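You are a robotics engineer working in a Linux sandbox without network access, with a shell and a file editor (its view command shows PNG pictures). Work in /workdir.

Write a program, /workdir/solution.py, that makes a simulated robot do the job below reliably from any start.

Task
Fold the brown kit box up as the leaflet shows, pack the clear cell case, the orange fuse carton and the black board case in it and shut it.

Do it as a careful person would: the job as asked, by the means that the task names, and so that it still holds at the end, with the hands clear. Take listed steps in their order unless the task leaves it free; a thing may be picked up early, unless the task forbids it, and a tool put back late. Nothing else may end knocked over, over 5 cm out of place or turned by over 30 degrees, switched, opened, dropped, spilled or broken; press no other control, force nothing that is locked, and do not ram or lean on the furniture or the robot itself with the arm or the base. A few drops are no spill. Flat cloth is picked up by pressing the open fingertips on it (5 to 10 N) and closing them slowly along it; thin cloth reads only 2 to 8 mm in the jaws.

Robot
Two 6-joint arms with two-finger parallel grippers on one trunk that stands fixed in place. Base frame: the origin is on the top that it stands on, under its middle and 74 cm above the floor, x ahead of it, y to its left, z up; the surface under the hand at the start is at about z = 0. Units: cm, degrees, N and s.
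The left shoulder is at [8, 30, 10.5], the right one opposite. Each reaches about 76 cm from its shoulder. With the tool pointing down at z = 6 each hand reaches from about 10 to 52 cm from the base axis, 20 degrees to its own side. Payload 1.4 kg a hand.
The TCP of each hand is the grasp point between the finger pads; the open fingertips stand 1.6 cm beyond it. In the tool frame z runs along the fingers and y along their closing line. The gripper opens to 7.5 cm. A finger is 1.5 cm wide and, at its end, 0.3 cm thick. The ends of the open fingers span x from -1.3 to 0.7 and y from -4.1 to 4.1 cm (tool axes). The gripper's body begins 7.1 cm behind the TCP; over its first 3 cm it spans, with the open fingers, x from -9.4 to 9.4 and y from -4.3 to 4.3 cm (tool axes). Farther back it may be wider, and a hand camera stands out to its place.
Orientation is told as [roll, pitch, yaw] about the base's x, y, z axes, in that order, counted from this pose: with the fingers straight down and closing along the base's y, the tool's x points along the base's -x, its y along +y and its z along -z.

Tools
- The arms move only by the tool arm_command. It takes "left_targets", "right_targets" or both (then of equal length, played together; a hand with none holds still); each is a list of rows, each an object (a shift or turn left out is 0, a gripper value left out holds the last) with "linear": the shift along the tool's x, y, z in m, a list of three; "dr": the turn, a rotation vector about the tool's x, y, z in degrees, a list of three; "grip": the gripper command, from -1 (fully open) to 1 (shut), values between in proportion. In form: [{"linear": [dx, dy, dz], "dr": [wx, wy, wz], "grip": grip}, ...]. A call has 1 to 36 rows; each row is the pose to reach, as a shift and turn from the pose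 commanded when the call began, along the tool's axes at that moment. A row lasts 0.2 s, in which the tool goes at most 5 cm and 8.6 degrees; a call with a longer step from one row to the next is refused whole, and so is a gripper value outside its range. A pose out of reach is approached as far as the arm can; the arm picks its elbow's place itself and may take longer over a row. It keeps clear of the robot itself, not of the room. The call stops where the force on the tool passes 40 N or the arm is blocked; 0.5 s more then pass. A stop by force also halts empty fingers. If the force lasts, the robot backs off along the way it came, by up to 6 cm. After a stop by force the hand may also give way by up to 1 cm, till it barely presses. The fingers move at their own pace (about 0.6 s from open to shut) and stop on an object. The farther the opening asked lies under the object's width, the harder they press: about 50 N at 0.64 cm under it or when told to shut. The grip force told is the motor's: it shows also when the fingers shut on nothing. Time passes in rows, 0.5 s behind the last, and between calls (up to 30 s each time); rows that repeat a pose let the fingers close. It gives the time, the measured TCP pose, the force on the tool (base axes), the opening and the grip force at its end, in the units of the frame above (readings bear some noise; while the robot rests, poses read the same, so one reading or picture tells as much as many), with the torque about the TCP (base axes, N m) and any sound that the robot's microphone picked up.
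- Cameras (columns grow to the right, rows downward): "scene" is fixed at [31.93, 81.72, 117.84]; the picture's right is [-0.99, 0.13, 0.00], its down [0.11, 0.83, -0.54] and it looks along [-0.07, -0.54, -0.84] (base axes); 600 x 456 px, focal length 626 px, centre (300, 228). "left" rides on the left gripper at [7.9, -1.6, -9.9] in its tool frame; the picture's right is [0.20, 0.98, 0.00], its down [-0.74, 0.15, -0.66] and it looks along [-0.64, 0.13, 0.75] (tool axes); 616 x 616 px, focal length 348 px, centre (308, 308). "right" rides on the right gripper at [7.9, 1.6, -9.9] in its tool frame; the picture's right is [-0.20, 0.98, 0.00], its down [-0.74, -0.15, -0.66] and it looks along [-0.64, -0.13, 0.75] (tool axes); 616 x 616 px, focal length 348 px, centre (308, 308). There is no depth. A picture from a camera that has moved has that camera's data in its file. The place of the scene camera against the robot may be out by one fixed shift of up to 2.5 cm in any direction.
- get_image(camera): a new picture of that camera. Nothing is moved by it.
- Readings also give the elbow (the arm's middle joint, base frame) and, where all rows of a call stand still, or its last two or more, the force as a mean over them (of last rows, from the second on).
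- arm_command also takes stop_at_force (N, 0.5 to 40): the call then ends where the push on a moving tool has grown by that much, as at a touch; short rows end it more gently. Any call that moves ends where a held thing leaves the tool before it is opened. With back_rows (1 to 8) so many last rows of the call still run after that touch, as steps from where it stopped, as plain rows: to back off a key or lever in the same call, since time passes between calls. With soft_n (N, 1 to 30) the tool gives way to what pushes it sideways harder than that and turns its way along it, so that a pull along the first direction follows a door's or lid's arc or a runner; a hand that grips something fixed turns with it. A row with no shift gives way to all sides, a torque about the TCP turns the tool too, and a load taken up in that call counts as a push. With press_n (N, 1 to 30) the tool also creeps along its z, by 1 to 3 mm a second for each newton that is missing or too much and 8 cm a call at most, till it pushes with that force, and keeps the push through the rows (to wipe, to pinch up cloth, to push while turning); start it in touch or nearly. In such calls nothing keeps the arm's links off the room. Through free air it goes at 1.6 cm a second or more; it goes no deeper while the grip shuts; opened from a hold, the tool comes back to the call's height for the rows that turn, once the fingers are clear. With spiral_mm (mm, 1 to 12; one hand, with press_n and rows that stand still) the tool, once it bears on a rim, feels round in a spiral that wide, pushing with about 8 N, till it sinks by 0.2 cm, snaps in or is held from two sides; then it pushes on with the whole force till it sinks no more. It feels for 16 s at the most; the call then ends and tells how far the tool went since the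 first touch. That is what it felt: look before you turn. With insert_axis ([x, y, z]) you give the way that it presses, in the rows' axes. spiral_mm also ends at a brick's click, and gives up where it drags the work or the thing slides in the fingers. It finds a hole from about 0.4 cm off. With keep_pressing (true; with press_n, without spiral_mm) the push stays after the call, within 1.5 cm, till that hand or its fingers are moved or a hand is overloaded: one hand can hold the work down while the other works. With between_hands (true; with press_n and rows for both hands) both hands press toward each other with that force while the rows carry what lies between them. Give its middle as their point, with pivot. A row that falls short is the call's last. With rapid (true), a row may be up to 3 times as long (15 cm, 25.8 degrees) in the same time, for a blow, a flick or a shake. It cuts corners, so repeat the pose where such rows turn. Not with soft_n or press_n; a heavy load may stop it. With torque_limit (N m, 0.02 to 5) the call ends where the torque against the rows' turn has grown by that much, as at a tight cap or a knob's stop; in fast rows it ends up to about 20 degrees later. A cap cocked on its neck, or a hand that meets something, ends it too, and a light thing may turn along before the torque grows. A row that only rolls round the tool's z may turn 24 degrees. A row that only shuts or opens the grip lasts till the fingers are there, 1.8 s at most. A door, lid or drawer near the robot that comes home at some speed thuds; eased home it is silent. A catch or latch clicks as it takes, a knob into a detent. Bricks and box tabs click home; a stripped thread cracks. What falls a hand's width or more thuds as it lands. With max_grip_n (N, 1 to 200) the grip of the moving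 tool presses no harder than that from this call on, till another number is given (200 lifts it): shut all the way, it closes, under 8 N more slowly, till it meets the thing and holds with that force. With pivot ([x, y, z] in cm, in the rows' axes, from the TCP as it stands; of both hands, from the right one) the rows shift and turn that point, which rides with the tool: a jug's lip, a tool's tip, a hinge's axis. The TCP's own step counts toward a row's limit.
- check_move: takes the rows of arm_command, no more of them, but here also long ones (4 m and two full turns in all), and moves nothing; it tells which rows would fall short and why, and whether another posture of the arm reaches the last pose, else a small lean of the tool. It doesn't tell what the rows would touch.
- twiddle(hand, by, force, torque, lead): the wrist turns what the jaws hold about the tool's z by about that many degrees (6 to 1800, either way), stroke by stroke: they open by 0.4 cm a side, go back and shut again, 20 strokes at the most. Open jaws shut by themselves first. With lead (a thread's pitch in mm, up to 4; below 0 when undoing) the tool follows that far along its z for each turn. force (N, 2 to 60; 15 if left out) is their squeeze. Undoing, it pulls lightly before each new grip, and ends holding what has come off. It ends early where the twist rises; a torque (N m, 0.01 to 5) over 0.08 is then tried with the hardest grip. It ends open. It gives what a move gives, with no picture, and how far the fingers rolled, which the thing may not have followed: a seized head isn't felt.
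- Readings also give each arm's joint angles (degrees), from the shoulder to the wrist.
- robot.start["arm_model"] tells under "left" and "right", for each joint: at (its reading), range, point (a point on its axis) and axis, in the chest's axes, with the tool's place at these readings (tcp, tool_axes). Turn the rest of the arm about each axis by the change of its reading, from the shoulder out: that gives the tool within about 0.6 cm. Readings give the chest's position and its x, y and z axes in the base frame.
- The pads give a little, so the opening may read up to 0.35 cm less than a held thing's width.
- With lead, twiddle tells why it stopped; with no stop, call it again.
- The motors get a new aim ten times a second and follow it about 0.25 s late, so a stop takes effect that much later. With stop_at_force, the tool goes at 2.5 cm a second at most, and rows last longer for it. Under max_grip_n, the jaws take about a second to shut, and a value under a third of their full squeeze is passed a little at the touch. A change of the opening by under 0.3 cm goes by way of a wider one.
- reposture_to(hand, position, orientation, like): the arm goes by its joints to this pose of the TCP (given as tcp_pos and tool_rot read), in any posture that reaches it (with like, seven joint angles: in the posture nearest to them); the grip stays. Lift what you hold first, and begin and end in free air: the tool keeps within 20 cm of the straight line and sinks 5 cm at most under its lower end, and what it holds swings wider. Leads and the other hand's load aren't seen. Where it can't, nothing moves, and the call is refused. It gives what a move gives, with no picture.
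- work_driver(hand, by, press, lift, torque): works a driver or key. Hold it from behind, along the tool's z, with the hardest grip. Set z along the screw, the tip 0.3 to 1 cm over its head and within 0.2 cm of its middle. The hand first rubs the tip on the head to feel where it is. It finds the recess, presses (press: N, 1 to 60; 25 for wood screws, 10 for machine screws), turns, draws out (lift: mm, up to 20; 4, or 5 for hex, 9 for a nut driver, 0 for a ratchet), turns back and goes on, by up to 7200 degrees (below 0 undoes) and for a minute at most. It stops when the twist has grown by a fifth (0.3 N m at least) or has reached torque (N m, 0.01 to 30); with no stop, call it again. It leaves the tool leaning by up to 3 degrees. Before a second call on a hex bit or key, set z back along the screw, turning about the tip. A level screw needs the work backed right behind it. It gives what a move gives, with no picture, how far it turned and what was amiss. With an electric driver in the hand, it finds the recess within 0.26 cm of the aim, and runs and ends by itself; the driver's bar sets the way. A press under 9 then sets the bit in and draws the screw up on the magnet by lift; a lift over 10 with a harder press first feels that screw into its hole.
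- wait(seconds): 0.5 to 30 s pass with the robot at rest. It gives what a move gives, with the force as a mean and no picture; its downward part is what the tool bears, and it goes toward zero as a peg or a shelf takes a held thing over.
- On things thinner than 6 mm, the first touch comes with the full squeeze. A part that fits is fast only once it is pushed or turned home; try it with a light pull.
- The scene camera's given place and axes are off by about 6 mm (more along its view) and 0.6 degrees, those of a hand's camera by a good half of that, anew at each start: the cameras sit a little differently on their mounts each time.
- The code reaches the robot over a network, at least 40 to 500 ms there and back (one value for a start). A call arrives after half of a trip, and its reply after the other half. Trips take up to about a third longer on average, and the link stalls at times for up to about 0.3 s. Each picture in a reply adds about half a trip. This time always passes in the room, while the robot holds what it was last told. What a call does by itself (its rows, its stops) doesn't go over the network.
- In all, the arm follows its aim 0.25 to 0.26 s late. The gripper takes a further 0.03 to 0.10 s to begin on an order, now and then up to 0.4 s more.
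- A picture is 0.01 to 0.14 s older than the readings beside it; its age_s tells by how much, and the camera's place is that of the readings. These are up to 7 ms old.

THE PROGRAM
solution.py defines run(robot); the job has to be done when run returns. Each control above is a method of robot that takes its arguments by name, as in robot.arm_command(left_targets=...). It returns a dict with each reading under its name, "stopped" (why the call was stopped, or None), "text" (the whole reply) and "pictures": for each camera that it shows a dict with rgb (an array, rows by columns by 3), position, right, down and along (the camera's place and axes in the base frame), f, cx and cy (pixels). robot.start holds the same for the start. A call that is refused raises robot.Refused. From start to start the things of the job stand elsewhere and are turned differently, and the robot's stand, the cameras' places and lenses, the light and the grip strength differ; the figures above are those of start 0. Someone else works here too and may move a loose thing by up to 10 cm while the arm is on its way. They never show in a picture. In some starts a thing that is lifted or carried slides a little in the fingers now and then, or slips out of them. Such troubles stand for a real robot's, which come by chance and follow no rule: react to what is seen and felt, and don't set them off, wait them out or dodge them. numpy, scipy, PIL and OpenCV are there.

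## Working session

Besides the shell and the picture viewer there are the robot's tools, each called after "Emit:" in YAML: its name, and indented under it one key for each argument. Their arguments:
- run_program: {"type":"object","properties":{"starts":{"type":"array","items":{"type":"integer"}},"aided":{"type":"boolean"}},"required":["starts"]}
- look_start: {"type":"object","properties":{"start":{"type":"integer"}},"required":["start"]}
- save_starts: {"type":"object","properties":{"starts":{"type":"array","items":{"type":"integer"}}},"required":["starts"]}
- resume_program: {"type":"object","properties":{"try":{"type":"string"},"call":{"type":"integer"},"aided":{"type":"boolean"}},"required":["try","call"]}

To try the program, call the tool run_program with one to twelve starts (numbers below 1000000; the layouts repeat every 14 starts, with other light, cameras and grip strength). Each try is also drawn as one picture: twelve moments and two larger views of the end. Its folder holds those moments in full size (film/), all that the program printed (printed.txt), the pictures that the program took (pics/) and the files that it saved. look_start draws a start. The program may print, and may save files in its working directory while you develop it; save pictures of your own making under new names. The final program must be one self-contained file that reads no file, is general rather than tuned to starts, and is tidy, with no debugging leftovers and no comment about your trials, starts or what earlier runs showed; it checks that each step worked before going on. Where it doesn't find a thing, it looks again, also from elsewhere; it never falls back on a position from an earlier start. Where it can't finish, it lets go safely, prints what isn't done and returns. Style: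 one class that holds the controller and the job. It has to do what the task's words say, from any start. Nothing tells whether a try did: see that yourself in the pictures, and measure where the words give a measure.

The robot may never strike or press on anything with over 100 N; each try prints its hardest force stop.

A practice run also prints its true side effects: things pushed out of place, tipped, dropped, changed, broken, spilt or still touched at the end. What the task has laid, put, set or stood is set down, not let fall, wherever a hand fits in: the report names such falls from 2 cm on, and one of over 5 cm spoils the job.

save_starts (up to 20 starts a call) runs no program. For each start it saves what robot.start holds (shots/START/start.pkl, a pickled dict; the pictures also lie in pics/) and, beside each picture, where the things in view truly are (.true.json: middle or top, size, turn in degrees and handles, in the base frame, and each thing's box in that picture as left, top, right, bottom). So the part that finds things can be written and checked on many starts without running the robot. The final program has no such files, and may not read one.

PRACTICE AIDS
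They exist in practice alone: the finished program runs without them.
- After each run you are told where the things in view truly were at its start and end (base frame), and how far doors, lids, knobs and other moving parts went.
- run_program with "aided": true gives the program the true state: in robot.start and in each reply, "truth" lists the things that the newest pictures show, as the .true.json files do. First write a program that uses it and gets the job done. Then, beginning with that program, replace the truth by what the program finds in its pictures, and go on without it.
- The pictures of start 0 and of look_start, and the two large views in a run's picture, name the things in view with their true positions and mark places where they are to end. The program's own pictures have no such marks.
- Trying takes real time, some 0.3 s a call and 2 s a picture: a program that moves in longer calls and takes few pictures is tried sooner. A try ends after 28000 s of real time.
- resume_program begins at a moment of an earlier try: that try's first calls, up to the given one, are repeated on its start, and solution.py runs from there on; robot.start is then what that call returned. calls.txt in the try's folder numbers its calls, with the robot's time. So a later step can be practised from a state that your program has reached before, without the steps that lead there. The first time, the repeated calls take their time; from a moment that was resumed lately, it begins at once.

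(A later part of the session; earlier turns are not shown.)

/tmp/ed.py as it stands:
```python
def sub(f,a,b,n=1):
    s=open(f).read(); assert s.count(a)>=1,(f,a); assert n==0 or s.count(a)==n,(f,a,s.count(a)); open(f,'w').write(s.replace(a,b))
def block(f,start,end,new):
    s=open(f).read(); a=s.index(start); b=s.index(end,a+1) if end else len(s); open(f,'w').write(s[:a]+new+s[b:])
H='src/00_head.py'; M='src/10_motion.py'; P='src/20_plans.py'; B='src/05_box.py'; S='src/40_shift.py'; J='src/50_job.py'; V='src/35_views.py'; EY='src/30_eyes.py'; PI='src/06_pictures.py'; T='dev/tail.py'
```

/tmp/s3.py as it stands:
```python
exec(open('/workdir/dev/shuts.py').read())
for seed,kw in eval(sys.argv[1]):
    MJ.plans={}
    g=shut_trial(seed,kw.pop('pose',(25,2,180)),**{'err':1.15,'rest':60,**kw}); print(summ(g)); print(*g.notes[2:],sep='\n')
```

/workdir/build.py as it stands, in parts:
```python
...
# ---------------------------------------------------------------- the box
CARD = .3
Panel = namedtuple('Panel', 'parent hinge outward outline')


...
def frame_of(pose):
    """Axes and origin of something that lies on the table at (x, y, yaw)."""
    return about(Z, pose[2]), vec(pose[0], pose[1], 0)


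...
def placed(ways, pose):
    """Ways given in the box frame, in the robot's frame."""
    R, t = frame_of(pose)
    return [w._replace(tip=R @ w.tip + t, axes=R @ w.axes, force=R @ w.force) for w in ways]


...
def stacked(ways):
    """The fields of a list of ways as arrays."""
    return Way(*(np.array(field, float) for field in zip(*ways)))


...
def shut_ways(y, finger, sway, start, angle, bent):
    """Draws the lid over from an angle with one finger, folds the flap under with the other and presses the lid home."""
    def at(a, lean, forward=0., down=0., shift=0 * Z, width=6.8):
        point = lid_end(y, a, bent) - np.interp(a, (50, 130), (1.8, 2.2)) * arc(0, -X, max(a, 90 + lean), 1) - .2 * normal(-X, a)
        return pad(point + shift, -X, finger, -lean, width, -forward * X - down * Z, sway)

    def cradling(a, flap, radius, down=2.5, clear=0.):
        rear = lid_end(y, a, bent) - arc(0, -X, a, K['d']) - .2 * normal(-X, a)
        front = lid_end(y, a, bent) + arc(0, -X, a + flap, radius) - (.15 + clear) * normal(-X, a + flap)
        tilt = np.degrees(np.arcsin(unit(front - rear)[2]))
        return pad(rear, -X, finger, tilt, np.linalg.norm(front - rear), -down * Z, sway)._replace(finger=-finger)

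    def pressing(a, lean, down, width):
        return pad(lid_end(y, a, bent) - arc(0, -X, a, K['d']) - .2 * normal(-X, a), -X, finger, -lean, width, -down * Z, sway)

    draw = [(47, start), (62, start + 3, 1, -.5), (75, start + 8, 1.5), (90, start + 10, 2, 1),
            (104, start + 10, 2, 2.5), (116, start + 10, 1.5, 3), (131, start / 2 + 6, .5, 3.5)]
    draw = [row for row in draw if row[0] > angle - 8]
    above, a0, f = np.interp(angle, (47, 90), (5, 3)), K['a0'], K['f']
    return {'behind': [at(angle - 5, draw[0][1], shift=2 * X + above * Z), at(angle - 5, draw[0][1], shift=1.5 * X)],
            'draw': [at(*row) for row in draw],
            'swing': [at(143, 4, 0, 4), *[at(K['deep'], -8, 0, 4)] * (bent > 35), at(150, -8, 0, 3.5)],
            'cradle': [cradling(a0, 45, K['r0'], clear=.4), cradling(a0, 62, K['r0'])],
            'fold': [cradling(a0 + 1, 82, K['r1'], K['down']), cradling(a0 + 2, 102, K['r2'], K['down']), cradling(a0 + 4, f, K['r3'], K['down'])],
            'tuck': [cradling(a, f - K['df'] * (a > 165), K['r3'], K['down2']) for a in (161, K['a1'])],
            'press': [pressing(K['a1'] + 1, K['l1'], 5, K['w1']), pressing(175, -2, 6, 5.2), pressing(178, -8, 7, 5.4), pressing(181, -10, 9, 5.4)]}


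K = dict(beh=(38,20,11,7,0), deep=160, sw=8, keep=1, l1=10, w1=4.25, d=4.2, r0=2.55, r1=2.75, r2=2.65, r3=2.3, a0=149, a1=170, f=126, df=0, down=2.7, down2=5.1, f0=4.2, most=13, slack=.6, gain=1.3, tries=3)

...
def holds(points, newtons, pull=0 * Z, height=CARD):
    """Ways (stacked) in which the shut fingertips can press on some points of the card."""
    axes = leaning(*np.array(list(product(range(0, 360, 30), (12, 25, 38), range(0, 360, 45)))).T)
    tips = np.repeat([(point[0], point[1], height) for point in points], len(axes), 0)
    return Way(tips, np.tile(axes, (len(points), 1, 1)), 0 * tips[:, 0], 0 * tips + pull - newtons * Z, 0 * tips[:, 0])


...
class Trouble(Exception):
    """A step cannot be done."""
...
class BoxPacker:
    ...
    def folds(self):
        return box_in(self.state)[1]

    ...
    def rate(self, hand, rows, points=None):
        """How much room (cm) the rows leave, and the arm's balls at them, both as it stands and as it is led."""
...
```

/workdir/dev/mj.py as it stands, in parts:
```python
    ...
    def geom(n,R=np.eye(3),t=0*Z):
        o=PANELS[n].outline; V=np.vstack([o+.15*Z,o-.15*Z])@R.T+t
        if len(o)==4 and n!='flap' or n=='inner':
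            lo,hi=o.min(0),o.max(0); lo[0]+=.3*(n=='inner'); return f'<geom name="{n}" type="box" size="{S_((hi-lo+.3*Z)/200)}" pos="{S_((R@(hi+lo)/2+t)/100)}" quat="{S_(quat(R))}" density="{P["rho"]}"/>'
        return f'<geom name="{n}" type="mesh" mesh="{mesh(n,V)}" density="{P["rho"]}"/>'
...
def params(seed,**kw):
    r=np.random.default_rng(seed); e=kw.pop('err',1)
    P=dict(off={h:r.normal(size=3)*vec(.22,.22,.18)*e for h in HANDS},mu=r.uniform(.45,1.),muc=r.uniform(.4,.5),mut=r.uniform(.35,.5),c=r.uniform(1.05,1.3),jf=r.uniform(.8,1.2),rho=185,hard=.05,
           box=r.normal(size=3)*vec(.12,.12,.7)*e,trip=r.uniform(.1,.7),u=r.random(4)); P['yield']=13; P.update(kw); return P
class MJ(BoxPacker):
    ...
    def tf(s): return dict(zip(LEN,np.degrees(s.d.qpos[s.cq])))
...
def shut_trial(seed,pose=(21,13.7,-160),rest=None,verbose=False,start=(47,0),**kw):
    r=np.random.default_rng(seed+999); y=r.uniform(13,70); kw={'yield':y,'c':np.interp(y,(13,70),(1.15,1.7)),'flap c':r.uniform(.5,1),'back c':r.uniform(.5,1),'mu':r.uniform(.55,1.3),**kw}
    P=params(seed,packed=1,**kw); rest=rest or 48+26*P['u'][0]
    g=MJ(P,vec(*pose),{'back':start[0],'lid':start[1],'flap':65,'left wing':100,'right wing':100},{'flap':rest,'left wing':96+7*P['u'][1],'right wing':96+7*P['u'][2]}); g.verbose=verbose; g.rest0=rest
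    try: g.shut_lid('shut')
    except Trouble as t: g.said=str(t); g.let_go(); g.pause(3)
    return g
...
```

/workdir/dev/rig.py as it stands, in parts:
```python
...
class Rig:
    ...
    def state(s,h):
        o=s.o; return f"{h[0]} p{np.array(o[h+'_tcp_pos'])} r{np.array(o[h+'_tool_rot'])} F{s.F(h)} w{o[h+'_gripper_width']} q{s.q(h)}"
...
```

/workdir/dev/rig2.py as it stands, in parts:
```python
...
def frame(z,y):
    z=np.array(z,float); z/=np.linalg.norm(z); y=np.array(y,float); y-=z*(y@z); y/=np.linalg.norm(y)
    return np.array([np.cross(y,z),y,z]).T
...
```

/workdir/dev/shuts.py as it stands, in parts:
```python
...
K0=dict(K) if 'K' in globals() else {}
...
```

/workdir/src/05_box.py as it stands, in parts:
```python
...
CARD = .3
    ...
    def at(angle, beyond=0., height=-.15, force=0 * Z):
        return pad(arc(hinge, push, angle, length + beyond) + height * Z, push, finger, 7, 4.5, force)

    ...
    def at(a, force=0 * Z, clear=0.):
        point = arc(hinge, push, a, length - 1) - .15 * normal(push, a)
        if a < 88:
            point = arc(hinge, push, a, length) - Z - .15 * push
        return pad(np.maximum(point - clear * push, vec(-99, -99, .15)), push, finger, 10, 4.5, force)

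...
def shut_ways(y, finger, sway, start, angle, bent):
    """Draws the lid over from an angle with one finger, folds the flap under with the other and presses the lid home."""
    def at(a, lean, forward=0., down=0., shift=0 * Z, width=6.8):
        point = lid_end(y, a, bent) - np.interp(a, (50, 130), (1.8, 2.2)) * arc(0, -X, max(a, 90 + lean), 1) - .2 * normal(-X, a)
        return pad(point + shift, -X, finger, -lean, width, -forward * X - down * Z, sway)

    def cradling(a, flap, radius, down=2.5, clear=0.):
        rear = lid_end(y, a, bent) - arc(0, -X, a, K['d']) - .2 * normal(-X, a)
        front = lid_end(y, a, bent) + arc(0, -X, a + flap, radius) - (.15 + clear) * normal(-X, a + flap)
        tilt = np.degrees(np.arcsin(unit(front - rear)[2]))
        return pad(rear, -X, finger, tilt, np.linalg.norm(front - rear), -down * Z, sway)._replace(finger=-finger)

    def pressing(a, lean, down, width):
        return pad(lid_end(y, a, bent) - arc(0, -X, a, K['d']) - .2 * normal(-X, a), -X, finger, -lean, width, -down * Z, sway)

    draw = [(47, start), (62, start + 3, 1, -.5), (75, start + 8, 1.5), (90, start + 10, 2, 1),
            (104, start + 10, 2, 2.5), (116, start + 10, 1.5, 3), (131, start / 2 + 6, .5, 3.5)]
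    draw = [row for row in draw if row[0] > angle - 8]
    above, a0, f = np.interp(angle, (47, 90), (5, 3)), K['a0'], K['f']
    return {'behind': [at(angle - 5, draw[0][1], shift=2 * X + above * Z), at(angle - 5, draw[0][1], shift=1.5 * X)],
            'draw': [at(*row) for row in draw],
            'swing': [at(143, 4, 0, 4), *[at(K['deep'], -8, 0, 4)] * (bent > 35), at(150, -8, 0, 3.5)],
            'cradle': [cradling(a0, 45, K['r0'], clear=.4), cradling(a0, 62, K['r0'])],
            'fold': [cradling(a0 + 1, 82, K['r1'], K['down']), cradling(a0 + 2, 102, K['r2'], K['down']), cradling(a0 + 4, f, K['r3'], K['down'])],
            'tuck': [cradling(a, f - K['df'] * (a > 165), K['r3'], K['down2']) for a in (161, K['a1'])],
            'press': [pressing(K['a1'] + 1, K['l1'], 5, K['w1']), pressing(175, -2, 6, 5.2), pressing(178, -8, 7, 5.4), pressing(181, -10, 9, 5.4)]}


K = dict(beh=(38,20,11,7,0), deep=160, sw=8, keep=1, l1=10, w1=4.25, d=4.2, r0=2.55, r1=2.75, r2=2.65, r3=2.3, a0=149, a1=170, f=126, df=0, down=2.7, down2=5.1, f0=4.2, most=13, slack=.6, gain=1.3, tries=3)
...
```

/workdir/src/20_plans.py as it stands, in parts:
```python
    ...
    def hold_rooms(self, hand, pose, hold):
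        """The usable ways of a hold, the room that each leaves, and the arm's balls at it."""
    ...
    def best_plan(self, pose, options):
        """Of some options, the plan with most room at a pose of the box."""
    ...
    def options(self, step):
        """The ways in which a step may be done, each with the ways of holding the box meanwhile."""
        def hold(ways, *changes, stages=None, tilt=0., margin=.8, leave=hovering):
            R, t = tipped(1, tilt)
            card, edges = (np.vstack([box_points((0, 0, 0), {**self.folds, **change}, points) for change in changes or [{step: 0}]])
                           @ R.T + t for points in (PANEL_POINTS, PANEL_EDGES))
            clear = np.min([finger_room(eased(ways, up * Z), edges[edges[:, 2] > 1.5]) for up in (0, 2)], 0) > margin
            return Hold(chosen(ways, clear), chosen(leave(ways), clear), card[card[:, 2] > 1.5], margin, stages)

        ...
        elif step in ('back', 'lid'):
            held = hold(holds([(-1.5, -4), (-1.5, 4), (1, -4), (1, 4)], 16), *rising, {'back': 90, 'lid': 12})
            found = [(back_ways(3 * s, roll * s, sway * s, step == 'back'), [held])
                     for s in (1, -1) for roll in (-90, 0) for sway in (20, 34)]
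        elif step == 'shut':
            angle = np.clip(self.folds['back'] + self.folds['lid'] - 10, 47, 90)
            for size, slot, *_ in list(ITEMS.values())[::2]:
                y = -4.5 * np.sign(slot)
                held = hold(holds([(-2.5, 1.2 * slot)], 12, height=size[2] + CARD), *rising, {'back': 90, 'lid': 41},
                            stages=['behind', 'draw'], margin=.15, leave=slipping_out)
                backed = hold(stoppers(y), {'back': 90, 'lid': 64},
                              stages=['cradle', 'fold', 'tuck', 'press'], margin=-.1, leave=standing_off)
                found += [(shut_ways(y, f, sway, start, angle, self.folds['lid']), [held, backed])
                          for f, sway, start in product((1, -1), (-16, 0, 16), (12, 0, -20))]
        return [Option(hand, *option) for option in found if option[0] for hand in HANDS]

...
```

```bash
cd /workdir; export OMP_NUM_THREADS=1; sed -i "s/\* (bent > 35)/* int(bent > 35)/" src/05_box.py; python /tmp/s3.py "[(1,dict(start=(52,54))),(2,dict(start=(52,54)))]" | cut -c1-210
```

```text
BAD mu0.70 y43 fc0.80 r0 60 [60, 72, 83, 98, 116, 64, 81] rest 64 end 49 53 63 hard32 box[ -7.6  -0.9 -18.4]
t5 take l [8.8 -4.5 16.4] e[-0. 0. 0.] F[0. 0. 0.] w6.8 | back=52 lid=55 flap=60 box[-0.1 0.1 -0.1]
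t6 behind l [8.1 -4.4 13.8] e[-0.2 0.1 0.4] F[-0. -1. 2.] w6.8 | back=47 lid=63 flap=62 box[-0.1 0.1 -0.1]
t10 draw l [-1.6 -4.7 11.2] e[0.3 -0.2 -0.2] F[1. 0. 2.] w6.8 | back=66 lid=65 flap=60 box[-0.1 0.1 -0.1]
t12 draw_lid r [-6.6 7.1 7.2] e[0. -0. 0.] F[0. 0. 0.] w-0.0 | back=66 lid=65 flap=60 box[-0.1 0.1 -0.1]
t32 swing f8 l [-1.7 -4.8 9.9] e[2.7 -0.3 0.5] F[4. -0. 15.] w6.8 | back=70 lid=64 flap=60 box[-0.1 0.1 -0.1]
t35 draw_lid r [7.3 -4.6 2. ] e[0.2 -0.1 0.1] F[1. 0. 0.] w-0.0 | back=70 lid=64 flap=60 box[-0.1 0.1 -0.1]
t37 cradle l [-0.7 -4.7 9.6] e[1.6 -0.2 1.1] F[3. -1. 12.] w6.1 r [7.1 -4.5 2. ] e[0.1 -0. 0.1] F[2. -0. 0.] w-0.0 | back=69 lid=65 flap=72 box[-0.1 0.1 -0.3]
t38 squeeze l [0.3 -4.8 8.9] e[2.4 -0.3 1. ] F[-2. -0. 10.] w5.6 r [7.1 -4.6 2. ] e[0.1 -0.1 0.1] F[6. -0. 1.] w-0.0 | back=68 lid=65 flap=83 box[-0.1 0.1 -0.3]
t39 squeeze l [0.6 -4.7 8.7] e[2.4 -0.2 1.1] F[-0. -0. 9.] w4.8 r [7.3 -4.6 1.9] e[0.2 -0.1 0. ] F[3. 0. 0.] w-0.0 | back=66 lid=65 flap=98 box[-0.1 0.1 -0.2]
t40 squeeze l [1.9 -4.8 8.8] e[3.3 -0.3 1.4] F[1. -0. 10.] w3.9 r [7.7 -4.6 1.7] e[0.6 -0.1 -0.2] F[4. 0. 0.] w-0.0 | back=59 lid=67 flap=116 box[-0.2 0.1 -0.1]
t42 tuck l [1.7 -5. 7.5] e[4.2 -0.5 2.8] F[3. 0. 12.] w3.7 r [7.6 -4.6 1.8] e[0.5 -0.1 -0.1] F[1. 0. 0.] w-0.0 | back=64 lid=68 flap=64 box[-0.2 0.1 0.1]
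t44 press l [3.7 -4.8 6.3] e[7.6 -0.3 1.8] F[7. -1. 30.] w5.6 r [8.4 -4.5 1.1] e[1.4 0. -0.9] F[4. 0. -3.] w-0.0 | back=44 lid=76 flap=81 box[-0.3 0.1 0.5]
t46 shut_lid r [8.2 -4.5 4.9] e[0.2 0. -0.3] F[0. 0. 0.] w-0.0 | back=43 lid=77 flap=84 box[-0.3 0.1 0.4]
BAD mu1.19 y48 fc0.51 r0 60 [60, 60, 71, 90, 110, 62, 34] rest 44 end 55 56 45 hard49 box[-6.1  0.  -5.1]
t5 take l [8.8 -4.5 16.4] e[-0. 0. 0.] F[0. 0. 0.] w6.8 | back=52 lid=55 flap=60 box[0. -0. -0.6]
t7 behind l [8. -4.4 13.8] e[-0.2 0.1 0.4] F[-0. -1. 2.] w6.8 | back=46 lid=65 flap=63 box[0. -0. -0.6]
t10 draw l [-1.7 -4.6 11.3] e[0.2 -0.1 -0.2] F[1. 0. 3.] w6.8 | back=67 lid=65 flap=60 box[0. -0. -0.6]
t13 draw_lid r [-6.6 7.1 7.2] e[-0. 0. -0.] F[0. 0. 0.] w0.0 | back=67 lid=65 flap=60 box[0. -0. -0.6]
t34 swing f8 l [-3. -4.6 11. ] e[1.4 -0.1 1.5] F[3. -1. 20.] w6.8 | back=74 lid=63 flap=60 box[0. -0. -0.6]
t36 draw_lid r [7.1 -4.5 2. ] e[0. -0. 0.1] F[0. 0. 0.] w-0.0 | back=74 lid=63 flap=60 box[0. -0. -0.6]
t39 cradle l [-2.2 -4.4 11.2] e[0. 0.1 2.7] F[2. -3. 19.] w6.0 r [6.9 -4.5 2. ] e[-0.1 -0. 0.1] F[1. -0. 1.] w-0.0 | back=74 lid=63 flap=60 box[0. -0. -0.6]
t40 squeeze l [-0.4 -4.5 9.6] e[1.8 -0. 1.7] F[-3. -1. 14.] w5.6 r [6.8 -4.5 2. ] e[-0.2 -0. 0.1] F[6. -0. 2.] w-0.0 | back=70 lid=64 flap=71 box[-0. -0. -0.8]
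t41 squeeze l [0.1 -4.4 9.3] e[1.9 0.1 1.8] F[-3. -1. 14.] w4.8 r [7. -4.5 2. ] e[-0. -0. 0.] F[3. -0. 2.] w-0.0 | back=67 lid=65 flap=90 box[-0. -0. -0.8]
t42 squeeze l [1.8 -4.5 9.4] e[3.2 -0. 2. ] F[0. -0. 13.] w3.9 r [7.7 -4.6 1.6] e[0.6 -0.1 -0.3] F[4. -0. 1.] w-0.0 | back=55 lid=71 flap=110 box[-0.1 -0. -0.9]
t44 tuck l [1.5 -4.6 8.5] e[3.9 -0.1 3.7] F[0. -0. 18.] w3.7 r [7.5 -4.6 1.7] e[0.5 -0.1 -0.2] F[2. 0. 1.] w-0.0 | back=60 lid=70 flap=62 box[-0.1 -0. -0.8]
t46 press l [0.8 -4.4 9.3] e[4.7 0.1 4.7] F[2. -8. 48.] w5.9 r [7.6 -4.6 1.6] e[0.5 -0.1 -0.3] F[2. -0. 1.] w-0.0 | back=58 lid=70 flap=34 box[-0.1 -0. -0.8]
t48 shut_lid r [8.2 -4.5 4.9] e[0.1 0. -0.2] F[0. 0. 0.] w-0.0 | back=59 lid=70 flap=32 box[-0.1 -0. -0.8]
```

```bash
cd /workdir; export OMP_NUM_THREADS=1; cat > /tmp/s4.py <<'E'
exec(open('/workdir/dev/shuts.py').read())
old=MJ.st
def st(s,tag,*h):
    old(s,tag,*h); R,t=frame_of(s.pose); o=[]
    for i,c in enumerate(s.d.contact):
        a,b=s.m.geom(c.geom1).name,s.m.geom(c.geom2).name; f=np.zeros(6); mujoco.mj_contactForce(s.m,s.d,i,f)
        if a and f[0]>1: o.append(f'      {a}|{b} p{R.T@(c.pos*100-t)} n{(R.T@c.frame[:3]).round(2).tolist()} N{f[0]:.0f} T{np.hypot(f[1],f[2]):.0f}')
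    s.notes+=o; s.notes.append(str({k:round(v) for k,v in s.tf().items()}))
MJ.st=st
g=shut_trial(1,(25,2,180),err=1.15,rest=60,start=(52,54)); print(*g.notes[4:26],sep='\n')
E
python /tmp/s4.py | cut -c1-200
```

```text
t5 take l [8.8 -4.5 16.4] e[-0. 0. 0.] F[0. 0. 0.] w6.8 | back=52 lid=55 flap=60 box[-0.1 0.1 -0.1]
{'back': 52, 'lid': 55, 'flap': 60, 'left wing': 97, 'right wing': 99, 'left back ear': 90, 'right back ear': 90}
t6 behind l [8.1 -4.4 13.8] e[-0.2 0.1 0.4] F[-0. -1. 2.] w6.8 | back=47 lid=63 flap=62 box[-0.1 0.1 -0.1]
      leftf1|flap p[ 4.4 -5.4 14.3] n[-0.14, 0.0, -0.99] N2 T1
{'back': 47, 'lid': 63, 'flap': 62, 'left wing': 97, 'right wing': 99, 'left back ear': 90, 'right back ear': 90}
t10 draw l [-1.6 -4.7 11.2] e[0.3 -0.2 -0.2] F[1. 0. 2.] w6.8 | back=66 lid=65 flap=60 box[-0.1 0.1 -0.1]
      lid|leftf-1 p[ 1.9 -5.6 10.9] n[0.76, -0.0, 0.65] N2 T1
      left back ear|left wing p[6.1 8.8 3.8] n[0.21, -0.01, 0.98] N4 T1
      right back ear|right wing p[ 6.  -8.5  3.8] n[0.21, 0.01, 0.98] N4 T1
{'back': 66, 'lid': 65, 'flap': 60, 'left wing': 98, 'right wing': 99, 'left back ear': 98, 'right back ear': 97}
t12 draw_lid r [-6.6 7.1 7.2] e[0. -0. 0.] F[0. 0. 0.] w-0.0 | back=66 lid=65 flap=60 box[-0.1 0.1 -0.1]
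      lid|leftf-1 p[ 1.9 -5.6 10.9] n[0.76, -0.0, 0.65] N2 T1
      left back ear|left wing p[6.1 8.8 3.8] n[0.21, -0.01, 0.98] N4 T1
      right back ear|right wing p[ 6.  -8.5  3.8] n[0.21, 0.01, 0.98] N4 T1
{'back': 66, 'lid': 65, 'flap': 60, 'left wing': 98, 'right wing': 99, 'left back ear': 98, 'right back ear': 97}
t32 swing f8 l [-1.7 -4.8 9.9] e[2.7 -0.3 0.5] F[4. -0. 15.] w6.8 | back=70 lid=64 flap=60 box[-0.1 0.1 -0.1]
      lid|leftf-1 p[ 2.  -5.6  9.7] n[0.71, -0.0, 0.7] N13 T8
      left back ear|left wing p[5.8 8.8 3.8] n[0.14, -0.09, 0.99] N29 T6
      right back ear|right wing p[ 5.7 -8.6  3.8] n[0.14, 0.09, 0.99] N27 T6
{'back': 70, 'lid': 64, 'flap': 60, 'left wing': 96, 'right wing': 98, 'left back ear': 129, 'right back ear': 127}
t35 draw_lid r [7.3 -4.6 2. ] e[0.2 -0.1 0.1] F[1. 0. 0.] w-0.0 | back=70 lid=64 flap=60 box[-0.1 0.1 -0.1]
      lid|leftf-1 p[ 2.  -5.6  9.7] n[0.71, -0.0, 0.7] N13 T8
```

```bash
cd /workdir; export OMP_NUM_THREADS=1; cat > /tmp/e1.py <<'E'
exec(open('/tmp/ed.py').read())
sub(B,"""    draw = [row for row in draw if row[0] > angle - 8]
""","""    if bent > SPRUNG:
        draw[4:] = [(104, start + 10, 1), (116, start + 10, 2, 1), (131, start / 2 + 6, K['pf'], K['pd']), (143, 4, K['pf'], K['pd'] + 1), (K['deep'], -4, K['pf2'], 4)]
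    draw = [row for row in draw if row[0] > angle - 8]
""")
sub(B,"[at(143, 4, 0, 4), *[at(K['deep'], -8, 0, 4)] * int(bent > 35), at(150, -8, 0, 3.5)],","[at(143, 4, 0, 4), at(150, -8, 0, 3.5)][int(bent > SPRUNG):],")
sub(B,"K = dict(beh=(38,20,11,7,0), deep=160, sw=8, ","K = dict(beh=(30,12,6,3,0), deep=156, sw=8, pf=3, pd=1.5, pf2=2, ")
sub(B,"CARD = .3\n","CARD = .3\nSPRUNG = 40.                    # a lid whose crease rests beyond this has been shut before\n")
sub(P,"""                held = hold(holds([(-2.5, 1.2 * slot)], 12, height=size[2] + CARD), *rising, {'back': 90, 'lid': 41},
                            stages=['behind', 'draw'], margin=.15, leave=slipping_out)
""","""                spot, height, *drawn = ((-6.05, 1.4 * slot), 4.2, {}, {'back': 86, 'lid': 70}) if self.folds['lid'] > SPRUNG else (
                    (-2.5, 1.2 * slot), size[2] + CARD, *rising, {'back': 90, 'lid': 41})
                held = hold(holds([spot], 12, height=height), *drawn, stages=['behind', 'draw'], margin=.15, leave=slipping_out)
""")
sub(P,"47, 90)","47, 100)")
E
python /tmp/e1.py; python /tmp/s3.py "[(1,dict(start=(52,54),**{'yield':19,'c':1.2,'back c':1}))]" | cut -c1-210
```

```text
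Traceback (most recent call last):
  File "/tmp/s3.py", line 4, in <module>
    g=shut_trial(seed,kw.pop('pose',(25,2,180)),**{'err':1.15,'rest':60,**kw}); print(summ(g)); print(*g.notes[2:],sep='\n')
  File "<string>", line 113, in shut_trial
  File "/workdir/build.py", line 2421, in shut_lid
    hand, stages, (hold, stopper) = self.take(step)
                                    ~~~~~~~~~^^^^^^
  File "/workdir/build.py", line 2243, in take
    holder, hold = OTHER[plan.hand], plan.holds[0]
                   ~~~~~^^^^^^^^^^^
KeyError: None
```

```bash
cd /workdir; export OMP_NUM_THREADS=1; cat dev/roommap.py; cat > /tmp/s5.py <<'E'
exec(open('/workdir/dev/shuts.py').read())
g=MJ(params(1,packed=1),vec(25,2,180),{'back':52,'lid':54,'flap':65,'left wing':100,'right wing':100},{})
g.state[:54]=PLANERR
O=g.options('shut'); print(len(O),[len(h.ways.tip) for h in O[0].holds])
for pose in ((25,2,180),(21,13,-162),(19,4,15),(22,0,160),(28,0,180),(20,0,180)):
    pose=vec(*pose)
    r=[g.rate(o.hand,stacked(placed(sum(o.stages.values(),[]),pose)))[0].min() for o in O]; k=int(np.argmax(r)); o=O[k]
    print(pose,np.sort(r)[::-1][:6],o.hand,[np.sort(g.hold_rooms(OTHER[o.hand],pose,h)[1])[::-1][:3] for h in o.holds],g.best_plan(pose,O).room)
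E
python /tmp/s5.py
```

```text
exec(open('/workdir/dev/load.py').read())
import multiprocessing as mp
def prep(step,run='077_start5'):
    g=ckpt(run,{'back':13,'lid':16,'left wing':13,'right wing':14,'flap':15,'shut':20}[step]); g.items={}; g.expect({'back':17} if step!='shut' else {})
    if step.endswith('wing'): g.expect({step:0,mirrored(step):100})
    return g
def one(p): return G.best_plan(p,OPT).room
def roommap(step,top=160,run='077_start5'):
    global G,OPT
    G=prep(step,run); OPT=G.options(step)
    poses=np.array(list(product(np.arange(14,36,2.),np.arange(-30,34,3.),np.arange(-180,180,10.))))
    card=box_points((0,0,0),G.folds)[::2]; poses=poses[G.table_room(card,poses,np.zeros((0,3)),OVERHANG)>1.2]
    r=np.max([G.reach_room(o,poses) for o in OPT],0); idx=np.flatnonzero(r>1.); n=len(idx); idx=np.random.default_rng(0).permutation(idx)[:top]
    with mp.Pool(2) as p: R=np.array(p.map(one,list(poses[idx])))
    print(step,len(poses),'poses; worker ok',n,'; full ok share',(R>.8).mean().round(2),'→',round(n*(R>.8).mean()))
    good=np.c_[poses[idx],R][R>.8]; print(*[f'({x:.0f},{y:.0f},{a:.0f}:{r:.1f})' for x,y,a,r in good[np.lexsort((good[:,1],good[:,2]))]],flush=True)
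if __name__=='__main__':
    for step in sys.argv[1:]: t=time.time(); roommap(step); print(time.time()-t)
72 [0, 68]
[ 25.   2. 180.] [3.5 3.5 3.1 2.8 2.7 2.7] left [array([], dtype=float64), array([4.3, 4.3, 4.2])] -1.0
[  21.   13. -162.] [4.8 4.8 4.3 2.4 2.1 1.3] left [array([], dtype=float64), array([4.2, 4.1, 4. ])] -1.0
[19.  4. 15.] [5.7 5.7 4.5 4.5 3.9 3.9] left [array([], dtype=float64), array([4.2, 4.2, 3.8])] -1.0
[ 22.   0. 160.] [6.1 5.6 5.3 4.4 4.1 2.8] right [array([], dtype=float64), array([3.3, 3.2, 3.1])] -1.0
[ 28.   0. 180.] [2.  2.  1.9 1.9 0.1 0. ] right [array([], dtype=float64), array([4. , 3.9, 3.8])] -1.0
[ 20.   0. 180.] [5.3 5.1 5.1 4.8 4.  3.9] left [array([], dtype=float64), array([3.9, 3.5, 3.4])] -1.0
```

```bash
cd /workdir; export OMP_NUM_THREADS=1; sed -i 's/1.4 \* slot), 4.2, /1.4 * slot), 4.45, /' src/20_plans.py; python /tmp/s5.py;  python /tmp/s3.py "[(1,dict(start=(52,54),**{'yield':19,'c':1.2,'back c':1}))]" | cut -c1-210
```

```text
72 [0, 68]
[ 25.   2. 180.] [3.5 3.5 3.1 2.8 2.7 2.7] left [array([], dtype=float64), array([4.3, 4.3, 4.2])] -1.0
[  21.   13. -162.] [4.8 4.8 4.3 2.4 2.1 1.3] left [array([], dtype=float64), array([4.2, 4.1, 4. ])] -1.0
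[19.  4. 15.] [5.7 5.7 4.5 4.5 3.9 3.9] left [array([], dtype=float64), array([4.2, 4.2, 3.8])] -1.0
[ 22.   0. 160.] [6.1 5.6 5.3 4.4 4.1 2.8] right [array([], dtype=float64), array([3.3, 3.2, 3.1])] -1.0
[ 28.   0. 180.] [2.  2.  1.9 1.9 0.1 0. ] right [array([], dtype=float64), array([4. , 3.9, 3.8])] -1.0
[ 20.   0. 180.] [5.3 5.1 5.1 4.8 4.  3.9] left [array([], dtype=float64), array([3.9, 3.5, 3.4])] -1.0Traceback (most recent call last):
  File "/tmp/s3.py", line 4, in <module>
    g=shut_trial(seed,kw.pop('pose',(25,2,180)),**{'err':1.15,'rest':60,**kw}); print(summ(g)); print(*g.notes[2:],sep='\n')
  File "<string>", line 113, in shut_trial
  File "/workdir/build.py", line 2421, in shut_lid
    hand, stages, (hold, stopper) = self.take(step)
                                    ~~~~~~~~~^^^^^^
  File "/workdir/build.py", line 2243, in take
    holder, hold = OTHER[plan.hand], plan.holds[0]
                   ~~~~~^^^^^^^^^^^
KeyError: None
```

```bash
cd /workdir; export OMP_NUM_THREADS=1; sed -i "s/1.4 \* slot), 4.45, {}, {'back': 86, 'lid': 70}/1.6 * slot), 4.45, {}, {'back': 84, 'lid': 67}/" src/20_plans.py; sed -i 's/deep=156/deep=152/' src/05_box.py; python /tmp/s5.py;  python /tmp/s3.py "[(1,dict(start=(52,54),**{'yield':19,'c':1.2,'back c':1}))]" | cut -c1-210
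```

```text
72 [60, 68]
[ 25.   2. 180.] [3.5 3.5 3.1 2.8 2.7 2.7] left [array([4.4, 3.8, 3.5]), array([4.3, 4.3, 4.2])] 1.0341677065745438
[  21.   13. -162.] [4.8 4.8 4.3 2.4 2.1 1.3] left [array([], dtype=float64), array([4.2, 4.1, 4. ])] 0.5431711361228448
[19.  4. 15.] [5.7 5.7 4.5 4.5 3.9 3.9] left [array([2.9, 2.4, 1.9]), array([4.2, 4.2, 3.8])] 0.9617407211087576
[ 22.   0. 160.] [6.1 5.6 5.3 4.4 4.1 2.8] right [array([3.9, 3.5, 2.7]), array([3.3, 3.2, 3.1])] 0.7939435321736283
[ 28.   0. 180.] [2.  2.  1.9 1.9 0.1 0. ] right [array([3.8, 3.4, 3. ]), array([4. , 3.9, 3.8])] 1.1154867127300623
[ 20.   0. 180.] [5.3 5.1 5.1 4.8 4.  3.9] left [array([4.4, 4.2, 3.8]), array([3.9, 3.5, 3.4])] 0.8764588735314773
BAD mu0.70 y19 fc0.80 r0 60 [60, 60, 71, 88, 105, 61, 72] rest 61 end 50 53 61 hard30 box[ -7.3  -0.6 -17.5]
t5 take l [7. -4.5 16.9] e[0. 0. 0.] F[0. 0. 0.] w6.8 | back=52 lid=54 flap=60 box[-0.1 0.1 -0.1]
t6 behind l [6.4 -4.4 14.2] e[-0.2 0.1 0.3] F[-1. -1. 2.] w6.8 | back=51 lid=58 flap=64 box[-0.1 0.1 -0.1]
t11 draw l [-3.8 -4.5 11.2] e[1.2 -0. 2.3] F[4. -2. 18.] w6.8 | back=74 lid=63 flap=60 box[-0.1 0. -0.5]
t13 draw_lid r [-9.8 8.4 9.4] e[-0. 0. 0.] F[0. 0. 0.] w-0.0 | back=74 lid=63 flap=60 box[-0.1 0. -0.5]
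t17 swing f8 l [-3.5 -4.5 11.4] e[1.3 0. 1.9] F[3. -1. 19.] w6.8 | back=73 lid=63 flap=60 box[-0.1 0. -0.5]
t19 draw_lid r [7.2 -4.5 2. ] e[0.1 -0. 0.1] F[0. 0. 0.] w-0.0 | back=73 lid=63 flap=60 box[-0.1 0. -0.5]
t21 cradle l [-0.9 -4.3 9.9] e[1.7 0.2 1.4] F[3. -1. 13.] w6.0 r [7. -4.5 2. ] e[-0.1 -0. 0.1] F[2. -0. 0.] w-0.0 | back=67 lid=65 flap=60 box[-0.4 0. -1.3]
t23 squeeze l [0.1 -4.5 9.1] e[2.6 0. 1.1] F[-1. 0. 11.] w5.6 r [7. -4.6 2. ] e[-0.1 -0.1 0.1] F[6. -0. 1.] w-0.0 | back=65 lid=65 flap=71 box[-0.4 0. -1.4]
t24 squeeze l [0.6 -4.4 8.8] e[2.7 0.1 1.2] F[0. 1. 9.] w4.8 r [7.2 -4.6 1.9] e[0.2 -0.1 -0. ] F[2. 0. 0.] w-0.0 | back=61 lid=67 flap=88 box[-0.4 0. -1.2]
t25 squeeze l [2. -4.4 9. ] e[3.8 0.1 1.7] F[2. 0. 11.] w3.9 r [7.5 -4.6 1.7] e[0.5 -0.1 -0.2] F[2. 0. -0.] w-0.0 | back=56 lid=66 flap=105 box[-0.5 0. -1.1]
t27 tuck l [1.7 -4.7 7.5] e[4.3 -0.2 2.8] F[3. 1. 12.] w3.7 r [7.4 -4.6 1.8] e[0.3 -0.1 -0.1] F[1. -0. 0.] w-0.0 | back=60 lid=69 flap=61 box[-0.6 0. -0.7]
t29 press l [3.4 -4.7 6.3] e[7.3 -0.2 1.7] F[6. -1. 30.] w5.6 r [8.1 -4.5 1.2] e[1. 0. -0.8] F[3. 0. -3.] w-0.0 | back=42 lid=76 flap=72 box[-0.7 0. -0.7]
t30 shut_lid r [8.2 -4.5 4.9] e[0.1 0. -0.3] F[0. 0. 0.] w-0.0 | back=42 lid=77 flap=74 box[-0.7 0. -0.7]
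```

```bash
cd /workdir; export OMP_NUM_THREADS=1; cat > /tmp/e1.py <<'E'
exec(open('/tmp/ed.py').read())
sub(B,"np.interp(a, (50, 130), (1.8, 2.2))","(K['dd'] if bent > SPRUNG else np.interp(a, (50, 130), (1.8, 2.2)))")
sub(B,"K = dict(","K = dict(dd=4.2, ")
sub(B,"(116, start + 10, 2, 1), (131","(116, start + 10, K['pf'] - 1, K['pd'] / 2), (131")
E
python /tmp/e1.py; cat > /tmp/s6.py <<'E'
exec(open('/workdir/dev/shuts.py').read())
def stop(s,*a): raise Trouble('x')
MJ.tuck_flap=stop
MJ.show=('back','lid','left back ear','right back ear')
MJ.let_go=lambda s:None
def tr(a):
    seed,k=a; K.update({**K0,**k})
    g=shut_trial(seed,(25,2,180),err=1.15,rest=60,start=(52,54),**{'yield':16+seed*2,'c':1.2,'back c':1}); 
    return f"mu{g.P['mu']:.1f} "+' '.join(re.sub(r'.*F(\[.*?\]).*\| back=(\d+) lid=(\d+) LBE=(\d+) RBE=(\d+).*',r'\2/\3/\4',l) for l in g.notes if ' draw ' in l or 'swing' in l)
for k in eval(sys.argv[1]):
    MJ.plans={}; tr((0,k))
    with mp.Pool(2) as p: print(k,p.map(tr,[(s,k) for s in range(6)]),flush=True)
E
python /tmp/s6.py "[{},dict(pf=5,pd=0,pf2=4),dict(pf=7,pd=0,pf2=5),dict(pf=5,pd=0,pf2=4,dd=6),dict(pf=7,pd=0,pf2=5,dd=6),dict(pf=7,pd=-2,pf2=6,dd=7)]"
```

```text
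{} ['mu1.1 71/64/120 70/64/116', 'mu0.7 70/64/126 68/65/112', 'mu1.2 71/64/121 71/64/117', 'mu0.8 72/64/132 71/64/129', 'mu1.0 92/1/107 t19 swing f8 l [0.2 -3.8 10.8] e[3.3 0.7 2.3] F[-1. -2. 22.] w6.8 | back=126 lid=-35 LBE=177 RBE=177 box[6. 0.7 0.3]', 'mu0.8 71/64/129 71/64/126']
{'pf': 5, 'pd': 0, 'pf2': 4} ['mu1.1 72/64/131 71/64/119', 'mu0.7 72/64/142 68/65/110', 'mu1.2 73/63/131 71/64/120', 'mu0.8 74/63/144 72/64/133', 'mu1.0 t12 draw l [-0.9 -3.8 12.7] e[2.4 0.7 4.7] F[-2. -7. 35.] w6.8 | back=92 lid=-0 LBE=108 RBE=108 box[5.6 0.6 0.2] t20 swing f8 l [-0.1 -4. 10.8] e[3. 0.5 2.3] F[-1. -2. 22.] w6.8 | back=128 lid=-38 LBE=177 RBE=177 box[5.6 0.6 0.5]', 'mu0.8 73/63/143 72/64/130']
{'pf': 7, 'pd': 0, 'pf2': 5} ['mu1.1 73/63/134 70/64/119', 'mu0.7 73/64/147 66/65/105', 'mu1.2 73/63/134 71/64/120', 'mu0.8 74/63/148 72/64/133', 'mu1.0 t12 draw l [-0.9 -3.8 12.7] e[2.4 0.7 4.7] F[-1. -7. 35.] w6.8 | back=92 lid=-1 LBE=107 RBE=107 box[5.6 0.6 0.2] t20 swing f8 l [-0.1 -4. 10.8] e[3. 0.5 2.3] F[-1. -2. 22.] w6.8 | back=128 lid=-38 LBE=177 RBE=177 box[5.6 0.6 0.4]', 'mu0.8 74/63/148 71/64/125']
{'pf': 5, 'pd': 0, 'pf2': 4, 'dd': 6} ['mu1.1 67/64/94 61/67/88', 'mu0.7 67/65/103 64/65/88', 'mu1.2 64/65/89 56/70/91', 'mu0.8 68/64/107 65/65/89', 'mu1.0 52/54/90 52/54/90', 'mu0.8 67/65/99 62/67/89']
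{'pf': 7, 'pd': 0, 'pf2': 5, 'dd': 6} ['mu1.1 65/64/88 57/69/91', 'mu0.7 66/65/98 61/67/89', 'mu1.2 61/67/89 52/72/92', 'mu0.8 67/64/98 62/67/89', 'mu1.0 52/54/90 52/54/90', 'mu0.8 66/64/93 59/68/91']
{'pf': 7, 'pd': -2, 'pf2': 6, 'dd': 7} ['mu1.1 54/70/90 45/75/90', 'mu0.7 56/69/90 47/74/91', 'mu1.2 52/71/90 43/76/91', 'mu0.8 57/69/89 47/74/92', 'mu1.0 58/68/89 49/74/93', 'mu0.8 56/69/89 46/75/92']
```

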